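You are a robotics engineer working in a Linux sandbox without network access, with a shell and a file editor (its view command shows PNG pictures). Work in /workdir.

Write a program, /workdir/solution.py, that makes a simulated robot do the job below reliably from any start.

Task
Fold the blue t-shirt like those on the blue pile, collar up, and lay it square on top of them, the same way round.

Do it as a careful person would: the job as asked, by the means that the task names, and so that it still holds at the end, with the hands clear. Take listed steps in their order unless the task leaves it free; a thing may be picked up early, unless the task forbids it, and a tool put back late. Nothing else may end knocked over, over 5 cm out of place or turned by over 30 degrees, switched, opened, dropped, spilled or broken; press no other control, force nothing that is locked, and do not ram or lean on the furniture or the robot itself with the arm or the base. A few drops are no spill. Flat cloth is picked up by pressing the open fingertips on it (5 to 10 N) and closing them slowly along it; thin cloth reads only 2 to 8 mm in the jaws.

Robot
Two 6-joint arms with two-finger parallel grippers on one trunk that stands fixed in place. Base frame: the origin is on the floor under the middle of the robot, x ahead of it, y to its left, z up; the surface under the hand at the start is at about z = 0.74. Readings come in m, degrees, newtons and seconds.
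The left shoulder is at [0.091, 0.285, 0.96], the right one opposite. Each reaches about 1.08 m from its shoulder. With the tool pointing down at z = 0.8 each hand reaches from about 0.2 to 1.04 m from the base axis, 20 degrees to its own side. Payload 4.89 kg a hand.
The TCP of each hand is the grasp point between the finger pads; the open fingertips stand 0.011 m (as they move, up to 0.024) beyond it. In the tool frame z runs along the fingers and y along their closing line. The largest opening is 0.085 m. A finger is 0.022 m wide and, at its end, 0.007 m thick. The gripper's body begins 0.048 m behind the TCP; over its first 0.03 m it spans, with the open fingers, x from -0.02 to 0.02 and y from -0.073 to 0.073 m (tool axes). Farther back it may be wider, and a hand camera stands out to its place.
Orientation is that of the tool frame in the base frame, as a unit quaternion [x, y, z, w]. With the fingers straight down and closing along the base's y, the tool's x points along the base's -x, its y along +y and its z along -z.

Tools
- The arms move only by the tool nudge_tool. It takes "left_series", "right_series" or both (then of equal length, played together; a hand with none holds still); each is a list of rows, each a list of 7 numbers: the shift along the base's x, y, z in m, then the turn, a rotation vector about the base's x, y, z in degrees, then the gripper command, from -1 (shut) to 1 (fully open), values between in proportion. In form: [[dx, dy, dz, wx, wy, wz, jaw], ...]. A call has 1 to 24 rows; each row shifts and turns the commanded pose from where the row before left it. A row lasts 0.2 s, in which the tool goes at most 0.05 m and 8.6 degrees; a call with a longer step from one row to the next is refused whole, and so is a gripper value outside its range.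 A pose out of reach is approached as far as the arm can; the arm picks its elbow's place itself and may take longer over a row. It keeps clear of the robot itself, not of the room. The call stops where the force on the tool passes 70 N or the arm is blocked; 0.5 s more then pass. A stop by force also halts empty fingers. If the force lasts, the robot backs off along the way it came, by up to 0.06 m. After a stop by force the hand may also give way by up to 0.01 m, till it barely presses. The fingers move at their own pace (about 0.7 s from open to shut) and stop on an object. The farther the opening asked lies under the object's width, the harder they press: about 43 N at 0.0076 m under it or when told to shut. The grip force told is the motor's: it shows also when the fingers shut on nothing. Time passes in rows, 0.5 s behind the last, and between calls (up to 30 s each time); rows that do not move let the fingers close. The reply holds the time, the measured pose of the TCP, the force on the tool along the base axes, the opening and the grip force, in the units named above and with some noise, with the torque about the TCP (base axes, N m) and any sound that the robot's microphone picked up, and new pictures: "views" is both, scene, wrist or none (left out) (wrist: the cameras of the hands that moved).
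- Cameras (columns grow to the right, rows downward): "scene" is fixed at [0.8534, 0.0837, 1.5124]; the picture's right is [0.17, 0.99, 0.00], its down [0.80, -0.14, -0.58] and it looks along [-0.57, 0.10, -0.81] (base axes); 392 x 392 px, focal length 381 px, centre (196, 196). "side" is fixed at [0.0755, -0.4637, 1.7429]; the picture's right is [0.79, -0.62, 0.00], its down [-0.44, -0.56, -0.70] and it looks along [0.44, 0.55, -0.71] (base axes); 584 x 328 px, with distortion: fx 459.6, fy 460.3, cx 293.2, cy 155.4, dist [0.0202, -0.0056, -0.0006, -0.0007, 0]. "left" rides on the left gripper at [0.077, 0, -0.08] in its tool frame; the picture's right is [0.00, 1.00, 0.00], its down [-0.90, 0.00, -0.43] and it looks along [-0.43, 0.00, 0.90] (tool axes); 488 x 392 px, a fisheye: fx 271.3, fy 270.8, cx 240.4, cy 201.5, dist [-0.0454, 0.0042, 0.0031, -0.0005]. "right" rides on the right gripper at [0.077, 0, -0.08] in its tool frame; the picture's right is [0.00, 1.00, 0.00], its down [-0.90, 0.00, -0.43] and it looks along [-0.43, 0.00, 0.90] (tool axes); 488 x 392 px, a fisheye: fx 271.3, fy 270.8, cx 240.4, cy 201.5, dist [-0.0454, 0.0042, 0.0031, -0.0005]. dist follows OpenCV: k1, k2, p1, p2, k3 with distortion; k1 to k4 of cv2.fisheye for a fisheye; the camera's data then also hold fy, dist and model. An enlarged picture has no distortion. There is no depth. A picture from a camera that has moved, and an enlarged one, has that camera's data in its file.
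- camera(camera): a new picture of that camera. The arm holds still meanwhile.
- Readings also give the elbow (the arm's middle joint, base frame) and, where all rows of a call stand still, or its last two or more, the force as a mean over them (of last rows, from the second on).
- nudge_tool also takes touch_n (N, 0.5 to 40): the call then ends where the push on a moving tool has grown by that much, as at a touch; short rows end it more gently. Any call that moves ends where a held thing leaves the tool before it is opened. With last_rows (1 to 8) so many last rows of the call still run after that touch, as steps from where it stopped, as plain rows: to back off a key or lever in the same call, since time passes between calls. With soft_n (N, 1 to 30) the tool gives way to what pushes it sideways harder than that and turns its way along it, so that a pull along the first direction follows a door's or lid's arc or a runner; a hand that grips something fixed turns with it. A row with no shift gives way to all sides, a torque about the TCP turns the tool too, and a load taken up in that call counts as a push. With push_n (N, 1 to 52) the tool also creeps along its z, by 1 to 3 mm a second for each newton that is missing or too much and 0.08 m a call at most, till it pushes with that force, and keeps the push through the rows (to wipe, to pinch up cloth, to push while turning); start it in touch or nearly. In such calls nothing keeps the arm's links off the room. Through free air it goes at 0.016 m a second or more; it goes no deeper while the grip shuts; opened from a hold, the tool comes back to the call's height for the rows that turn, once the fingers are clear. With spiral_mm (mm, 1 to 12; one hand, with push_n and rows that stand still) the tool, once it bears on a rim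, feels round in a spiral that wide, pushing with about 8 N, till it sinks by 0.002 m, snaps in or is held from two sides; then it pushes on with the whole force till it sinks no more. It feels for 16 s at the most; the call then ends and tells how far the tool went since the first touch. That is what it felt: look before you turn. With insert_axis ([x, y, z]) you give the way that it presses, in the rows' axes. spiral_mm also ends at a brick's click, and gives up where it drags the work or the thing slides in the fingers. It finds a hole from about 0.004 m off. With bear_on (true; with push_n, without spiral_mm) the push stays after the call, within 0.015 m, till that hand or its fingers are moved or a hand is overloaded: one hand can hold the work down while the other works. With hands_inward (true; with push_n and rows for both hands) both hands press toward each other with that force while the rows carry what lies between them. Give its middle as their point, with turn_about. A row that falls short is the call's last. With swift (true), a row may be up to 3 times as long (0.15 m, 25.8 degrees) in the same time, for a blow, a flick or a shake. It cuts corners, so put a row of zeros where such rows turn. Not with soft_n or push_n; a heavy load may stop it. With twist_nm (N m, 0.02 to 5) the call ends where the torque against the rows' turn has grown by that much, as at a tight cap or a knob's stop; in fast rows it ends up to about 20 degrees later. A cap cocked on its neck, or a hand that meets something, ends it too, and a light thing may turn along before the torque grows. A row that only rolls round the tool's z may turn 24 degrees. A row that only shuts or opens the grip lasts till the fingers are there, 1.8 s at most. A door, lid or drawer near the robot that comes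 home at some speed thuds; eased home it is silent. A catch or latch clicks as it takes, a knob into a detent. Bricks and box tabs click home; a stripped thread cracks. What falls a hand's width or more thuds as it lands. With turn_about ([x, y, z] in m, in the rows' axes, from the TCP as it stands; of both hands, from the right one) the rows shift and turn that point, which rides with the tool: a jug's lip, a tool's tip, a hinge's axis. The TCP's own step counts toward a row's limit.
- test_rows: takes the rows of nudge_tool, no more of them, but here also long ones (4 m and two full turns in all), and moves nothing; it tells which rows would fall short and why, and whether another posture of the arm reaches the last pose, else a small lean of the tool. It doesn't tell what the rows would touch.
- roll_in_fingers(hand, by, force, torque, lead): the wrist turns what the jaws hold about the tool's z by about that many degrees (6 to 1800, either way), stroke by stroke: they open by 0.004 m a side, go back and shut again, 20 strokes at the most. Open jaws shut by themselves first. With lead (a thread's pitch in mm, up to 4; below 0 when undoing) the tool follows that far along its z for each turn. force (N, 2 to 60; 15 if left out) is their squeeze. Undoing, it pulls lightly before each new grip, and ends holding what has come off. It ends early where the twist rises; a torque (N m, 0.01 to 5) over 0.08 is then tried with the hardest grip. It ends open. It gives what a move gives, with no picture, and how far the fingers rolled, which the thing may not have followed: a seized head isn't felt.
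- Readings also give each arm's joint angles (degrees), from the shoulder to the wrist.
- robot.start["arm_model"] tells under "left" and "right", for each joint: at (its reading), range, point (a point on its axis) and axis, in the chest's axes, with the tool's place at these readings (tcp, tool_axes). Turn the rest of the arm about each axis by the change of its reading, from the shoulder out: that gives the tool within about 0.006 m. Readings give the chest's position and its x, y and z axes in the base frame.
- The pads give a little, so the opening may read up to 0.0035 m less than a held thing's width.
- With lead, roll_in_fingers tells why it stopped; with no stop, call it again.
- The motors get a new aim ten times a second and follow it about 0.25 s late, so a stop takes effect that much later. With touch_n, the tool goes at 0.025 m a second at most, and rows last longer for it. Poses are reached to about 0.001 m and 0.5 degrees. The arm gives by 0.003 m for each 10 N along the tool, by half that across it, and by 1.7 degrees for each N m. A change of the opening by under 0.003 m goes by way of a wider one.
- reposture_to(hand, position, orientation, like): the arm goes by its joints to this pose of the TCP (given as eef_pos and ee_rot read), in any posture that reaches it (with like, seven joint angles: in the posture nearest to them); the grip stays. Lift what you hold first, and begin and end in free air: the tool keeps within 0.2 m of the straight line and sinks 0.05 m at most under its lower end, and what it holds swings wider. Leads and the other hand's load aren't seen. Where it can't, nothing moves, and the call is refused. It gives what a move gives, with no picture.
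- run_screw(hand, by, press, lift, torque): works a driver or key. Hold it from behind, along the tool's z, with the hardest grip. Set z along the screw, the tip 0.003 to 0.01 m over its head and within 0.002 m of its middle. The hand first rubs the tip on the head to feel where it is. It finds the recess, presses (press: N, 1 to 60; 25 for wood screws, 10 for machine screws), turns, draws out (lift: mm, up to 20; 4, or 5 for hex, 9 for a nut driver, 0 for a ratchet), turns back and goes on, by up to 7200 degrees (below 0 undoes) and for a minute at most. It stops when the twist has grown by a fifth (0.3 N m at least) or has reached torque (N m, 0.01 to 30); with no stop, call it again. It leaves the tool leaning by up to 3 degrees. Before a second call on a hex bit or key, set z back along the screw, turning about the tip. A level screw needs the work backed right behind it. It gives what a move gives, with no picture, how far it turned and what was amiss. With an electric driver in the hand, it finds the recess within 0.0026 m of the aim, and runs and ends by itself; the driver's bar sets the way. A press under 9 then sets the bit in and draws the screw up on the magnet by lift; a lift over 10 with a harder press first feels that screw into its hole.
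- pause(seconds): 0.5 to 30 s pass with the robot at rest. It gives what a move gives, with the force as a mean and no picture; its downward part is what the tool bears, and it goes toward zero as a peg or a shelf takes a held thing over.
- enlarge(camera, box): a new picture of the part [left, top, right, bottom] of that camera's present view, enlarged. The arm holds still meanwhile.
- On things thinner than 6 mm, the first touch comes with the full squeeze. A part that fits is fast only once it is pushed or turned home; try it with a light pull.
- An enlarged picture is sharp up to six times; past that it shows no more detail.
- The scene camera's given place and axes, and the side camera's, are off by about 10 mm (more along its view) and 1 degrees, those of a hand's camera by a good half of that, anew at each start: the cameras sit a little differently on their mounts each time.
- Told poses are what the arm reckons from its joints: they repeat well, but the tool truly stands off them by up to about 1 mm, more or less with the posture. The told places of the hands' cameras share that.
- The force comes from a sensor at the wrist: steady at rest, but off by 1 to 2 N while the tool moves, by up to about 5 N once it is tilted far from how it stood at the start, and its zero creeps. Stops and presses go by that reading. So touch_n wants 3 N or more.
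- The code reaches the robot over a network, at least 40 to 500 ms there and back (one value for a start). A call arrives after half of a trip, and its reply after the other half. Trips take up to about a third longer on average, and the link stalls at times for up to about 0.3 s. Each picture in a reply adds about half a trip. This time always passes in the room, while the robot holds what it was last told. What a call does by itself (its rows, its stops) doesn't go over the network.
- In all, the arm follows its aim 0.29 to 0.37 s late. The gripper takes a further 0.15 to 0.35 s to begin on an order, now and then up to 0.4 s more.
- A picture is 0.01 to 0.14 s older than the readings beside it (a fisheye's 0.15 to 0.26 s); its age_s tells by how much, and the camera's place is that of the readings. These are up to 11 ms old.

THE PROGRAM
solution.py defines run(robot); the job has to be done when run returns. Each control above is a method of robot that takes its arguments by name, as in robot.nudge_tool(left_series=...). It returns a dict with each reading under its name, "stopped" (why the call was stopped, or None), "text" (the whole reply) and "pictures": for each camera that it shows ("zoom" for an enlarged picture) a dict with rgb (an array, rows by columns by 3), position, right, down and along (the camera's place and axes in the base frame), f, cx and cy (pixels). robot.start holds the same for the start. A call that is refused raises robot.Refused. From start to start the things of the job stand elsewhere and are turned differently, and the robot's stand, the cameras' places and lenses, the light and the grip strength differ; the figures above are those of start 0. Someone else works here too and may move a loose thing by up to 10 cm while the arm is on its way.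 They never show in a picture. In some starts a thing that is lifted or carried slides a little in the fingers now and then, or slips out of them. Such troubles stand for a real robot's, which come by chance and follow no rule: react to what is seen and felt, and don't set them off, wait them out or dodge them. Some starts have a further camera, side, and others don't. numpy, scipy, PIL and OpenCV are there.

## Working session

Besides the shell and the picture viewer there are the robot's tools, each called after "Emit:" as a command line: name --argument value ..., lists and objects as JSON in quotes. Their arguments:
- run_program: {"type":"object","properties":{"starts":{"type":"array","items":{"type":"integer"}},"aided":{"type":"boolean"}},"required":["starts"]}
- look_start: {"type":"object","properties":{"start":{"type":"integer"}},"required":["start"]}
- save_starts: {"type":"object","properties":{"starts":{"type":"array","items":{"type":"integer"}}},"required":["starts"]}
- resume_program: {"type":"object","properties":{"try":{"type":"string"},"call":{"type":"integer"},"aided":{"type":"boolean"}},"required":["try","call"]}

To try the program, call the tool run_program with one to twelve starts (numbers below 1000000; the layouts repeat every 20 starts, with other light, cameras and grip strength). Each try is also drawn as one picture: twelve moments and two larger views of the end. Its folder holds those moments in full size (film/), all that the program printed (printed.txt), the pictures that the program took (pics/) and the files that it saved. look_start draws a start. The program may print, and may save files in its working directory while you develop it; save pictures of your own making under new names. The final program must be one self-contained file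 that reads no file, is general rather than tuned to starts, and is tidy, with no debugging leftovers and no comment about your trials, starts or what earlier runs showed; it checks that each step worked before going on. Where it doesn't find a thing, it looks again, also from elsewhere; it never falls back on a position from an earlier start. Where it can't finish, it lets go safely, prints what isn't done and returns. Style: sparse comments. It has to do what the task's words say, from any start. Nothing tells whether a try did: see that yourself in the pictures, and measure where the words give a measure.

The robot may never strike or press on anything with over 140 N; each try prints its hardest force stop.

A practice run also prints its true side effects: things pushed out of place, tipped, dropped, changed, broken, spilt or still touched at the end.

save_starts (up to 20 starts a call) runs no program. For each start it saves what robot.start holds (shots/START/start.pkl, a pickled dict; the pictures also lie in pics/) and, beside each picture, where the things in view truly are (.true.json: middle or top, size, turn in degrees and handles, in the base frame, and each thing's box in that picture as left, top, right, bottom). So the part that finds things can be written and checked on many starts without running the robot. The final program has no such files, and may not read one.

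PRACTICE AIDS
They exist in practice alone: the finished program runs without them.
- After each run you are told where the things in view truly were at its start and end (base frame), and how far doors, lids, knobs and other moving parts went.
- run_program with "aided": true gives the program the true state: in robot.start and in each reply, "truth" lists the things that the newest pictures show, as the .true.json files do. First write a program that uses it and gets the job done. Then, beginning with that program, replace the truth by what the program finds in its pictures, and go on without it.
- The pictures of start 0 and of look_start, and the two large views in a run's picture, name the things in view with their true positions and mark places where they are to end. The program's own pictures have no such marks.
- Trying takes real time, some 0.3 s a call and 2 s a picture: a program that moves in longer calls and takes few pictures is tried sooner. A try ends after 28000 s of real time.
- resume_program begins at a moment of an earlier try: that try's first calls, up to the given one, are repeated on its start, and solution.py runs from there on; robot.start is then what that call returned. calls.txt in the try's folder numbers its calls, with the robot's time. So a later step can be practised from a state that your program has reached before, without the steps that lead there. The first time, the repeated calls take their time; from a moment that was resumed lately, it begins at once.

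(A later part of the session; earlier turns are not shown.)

View /workdir/my/p.png

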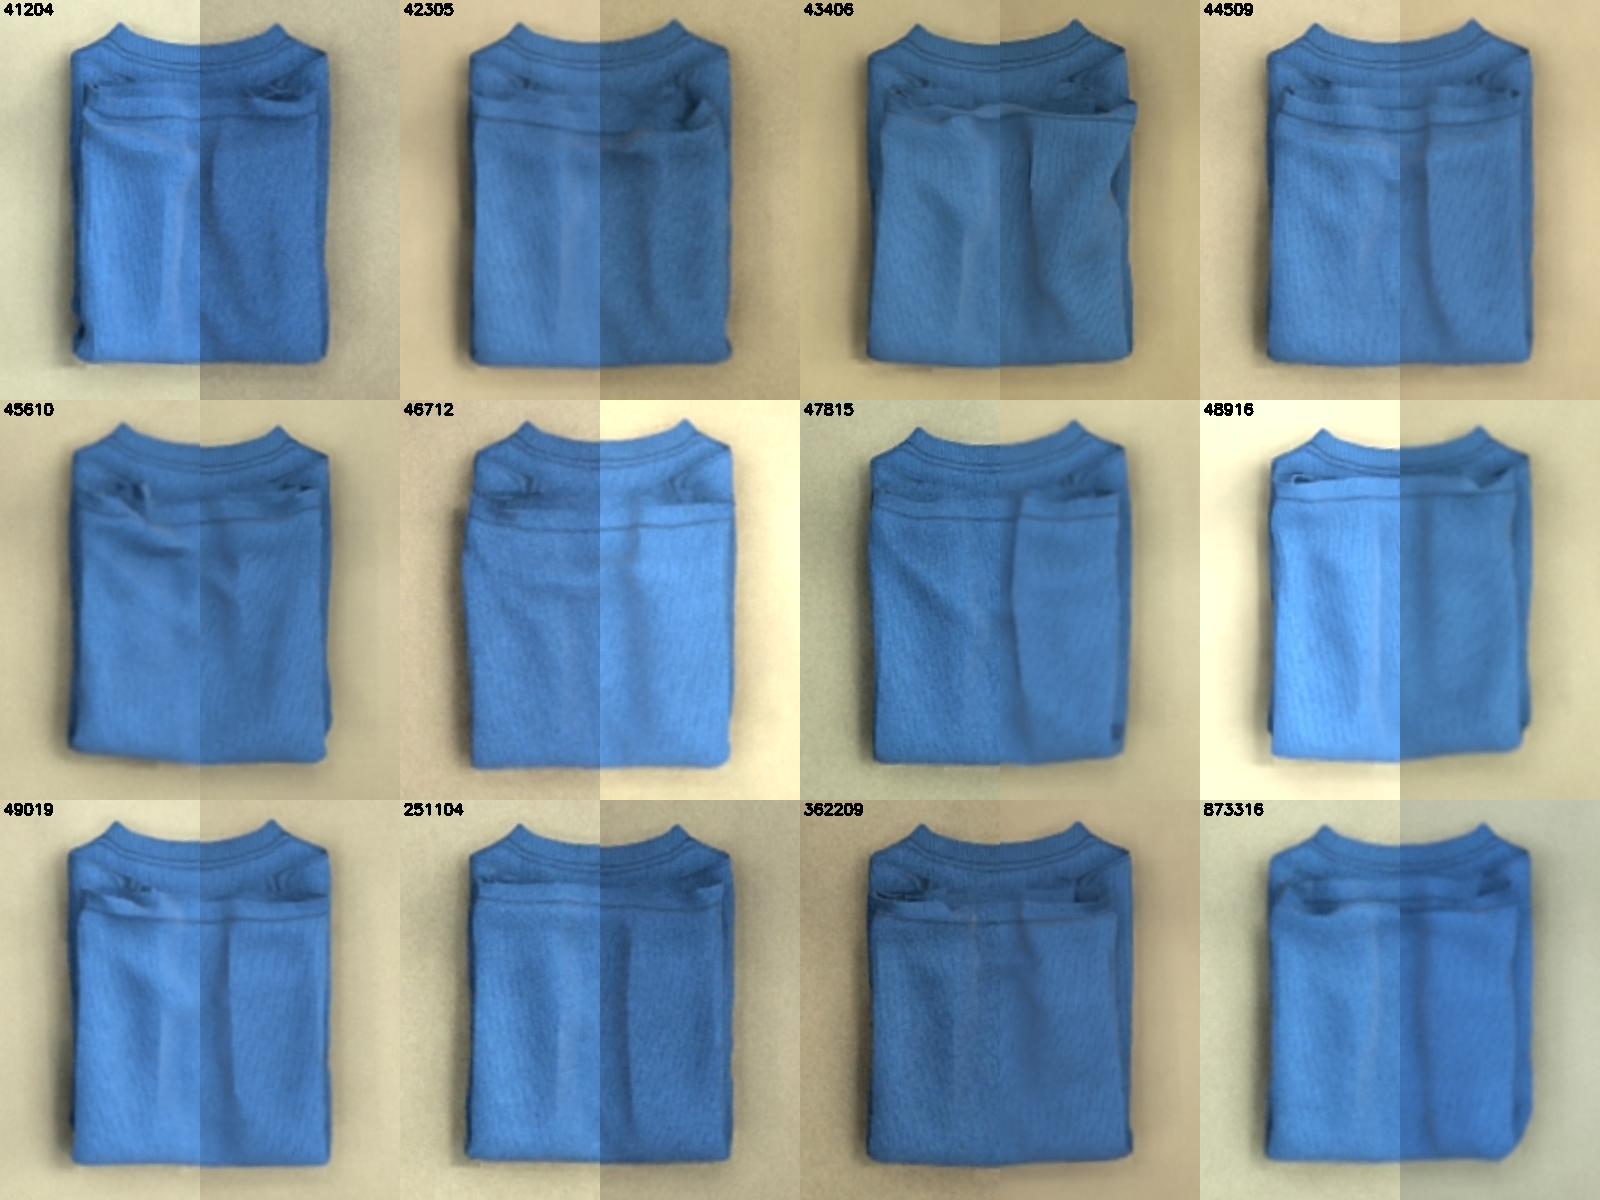

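View /workdir/runs/037_start873316/film.png

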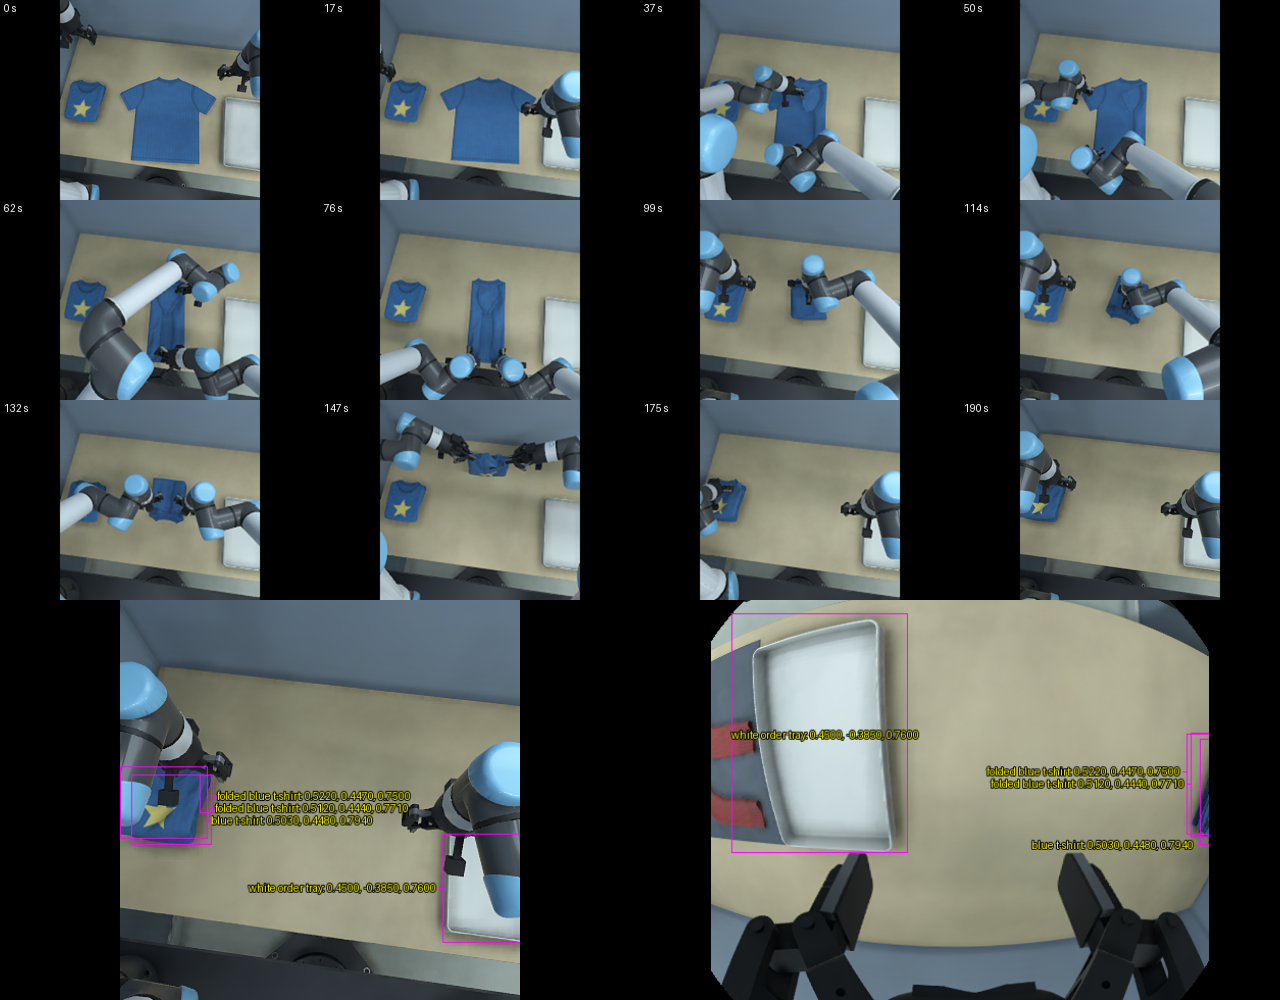

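```bash
cd /workdir && cmp solution.py old/solution_036.py && echo unchanged; grep -n -E "open\(|truth|imwrite|pickle|json|sleep" solution.py; grep -c "print(" solution.py; for d in runs/036_* runs/037_*; do echo "$d $(wc -l < $d/calls.txt) $(grep -c camera $d/calls.txt) $(cat $d/printed.txt)"; done; cat dev/fuzz.py
```

```text
unchanged
2
runs/036_start31002 98 32 The shirt lies folded on the pile.
runs/036_start32203 89 29 The shirt lies folded on the pile.
runs/036_start33411 87 29 The shirt lies folded on the pile.
runs/036_start34614 87 29 The shirt lies folded on the pile.
runs/036_start35817 99 32 The shirt lies folded on the pile.
runs/036_start37018 88 29 The shirt lies folded on the pile.
runs/036_start500033 88 29 The shirt lies folded on the pile.
runs/036_start500061 91 30 The shirt lies folded on the pile.
runs/036_start600000 88 29 The shirt lies folded on the pile.
runs/036_start700707 90 29 The shirt lies folded on the pile.
runs/036_start700808 85 29 The shirt lies folded on the pile.
runs/036_start701313 88 29 The shirt lies folded on the pile.
runs/037_start251104 89 29 The shirt lies folded on the pile.
runs/037_start362209 88 29 The shirt lies folded on the pile.
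runs/037_start41204 90 29 The shirt lies folded on the pile.
runs/037_start42305 87 29 The shirt lies folded on the pile.
runs/037_start43406 86 29 The shirt lies folded on the pile.
runs/037_start44509 89 29 The shirt lies folded on the pile.
runs/037_start45610 99 32 The shirt lies folded on the pile.
runs/037_start46712 98 32 The shirt lies folded on the pile.
runs/037_start47815 100 32 The shirt lies folded on the pile.
runs/037_start48916 89 30 The shirt lies folded on the pile.
runs/037_start49019 87 29 The shirt lies folded on the pile.
runs/037_start873316 91 30 The shirt lies folded on the pile.
__name__='x'
src=open('/workdir/dev/replay.py').read()
src=src.replace("gain={h:np.exp(rng.normal(0,.12*amp)+rng.normal(0,.025*amp,3)) for h in HANDS}","""gain={}; tag=''
    for h,f in zip(HANDS,fs):
        c=table_colour(np.array(Image.open(f).convert('RGB'))+4.0)-4; lv=rng.uniform(-.6,.1); g=.5*lv+.08+rng.uniform(-.06,.06); t=np.exp([0,g,lv]); t*=rng.uniform(80,225)/t.mean(); gain[h]=t/c; tag+=str(t.round())
    blur={h:rng.choice([.01,.01,.8,1.3]) for h in HANDS}; tag+=str([float(x) for x in blur.values()])""")
src=src.replace("im*gain[h]","cv2.GaussianBlur(im,(0,0),blur[h])*gain[h]").replace("msg,flush","msg,tag,flush")
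exec(src)
if len(sys.argv)>2:
  for seed in map(int,sys.argv[2:]):
    for d in sorted(glob.glob('/workdir/runs/'+sys.argv[1]+'*')): replay(d,seed*1000+int(d.split('start')[1])%997,1)
```

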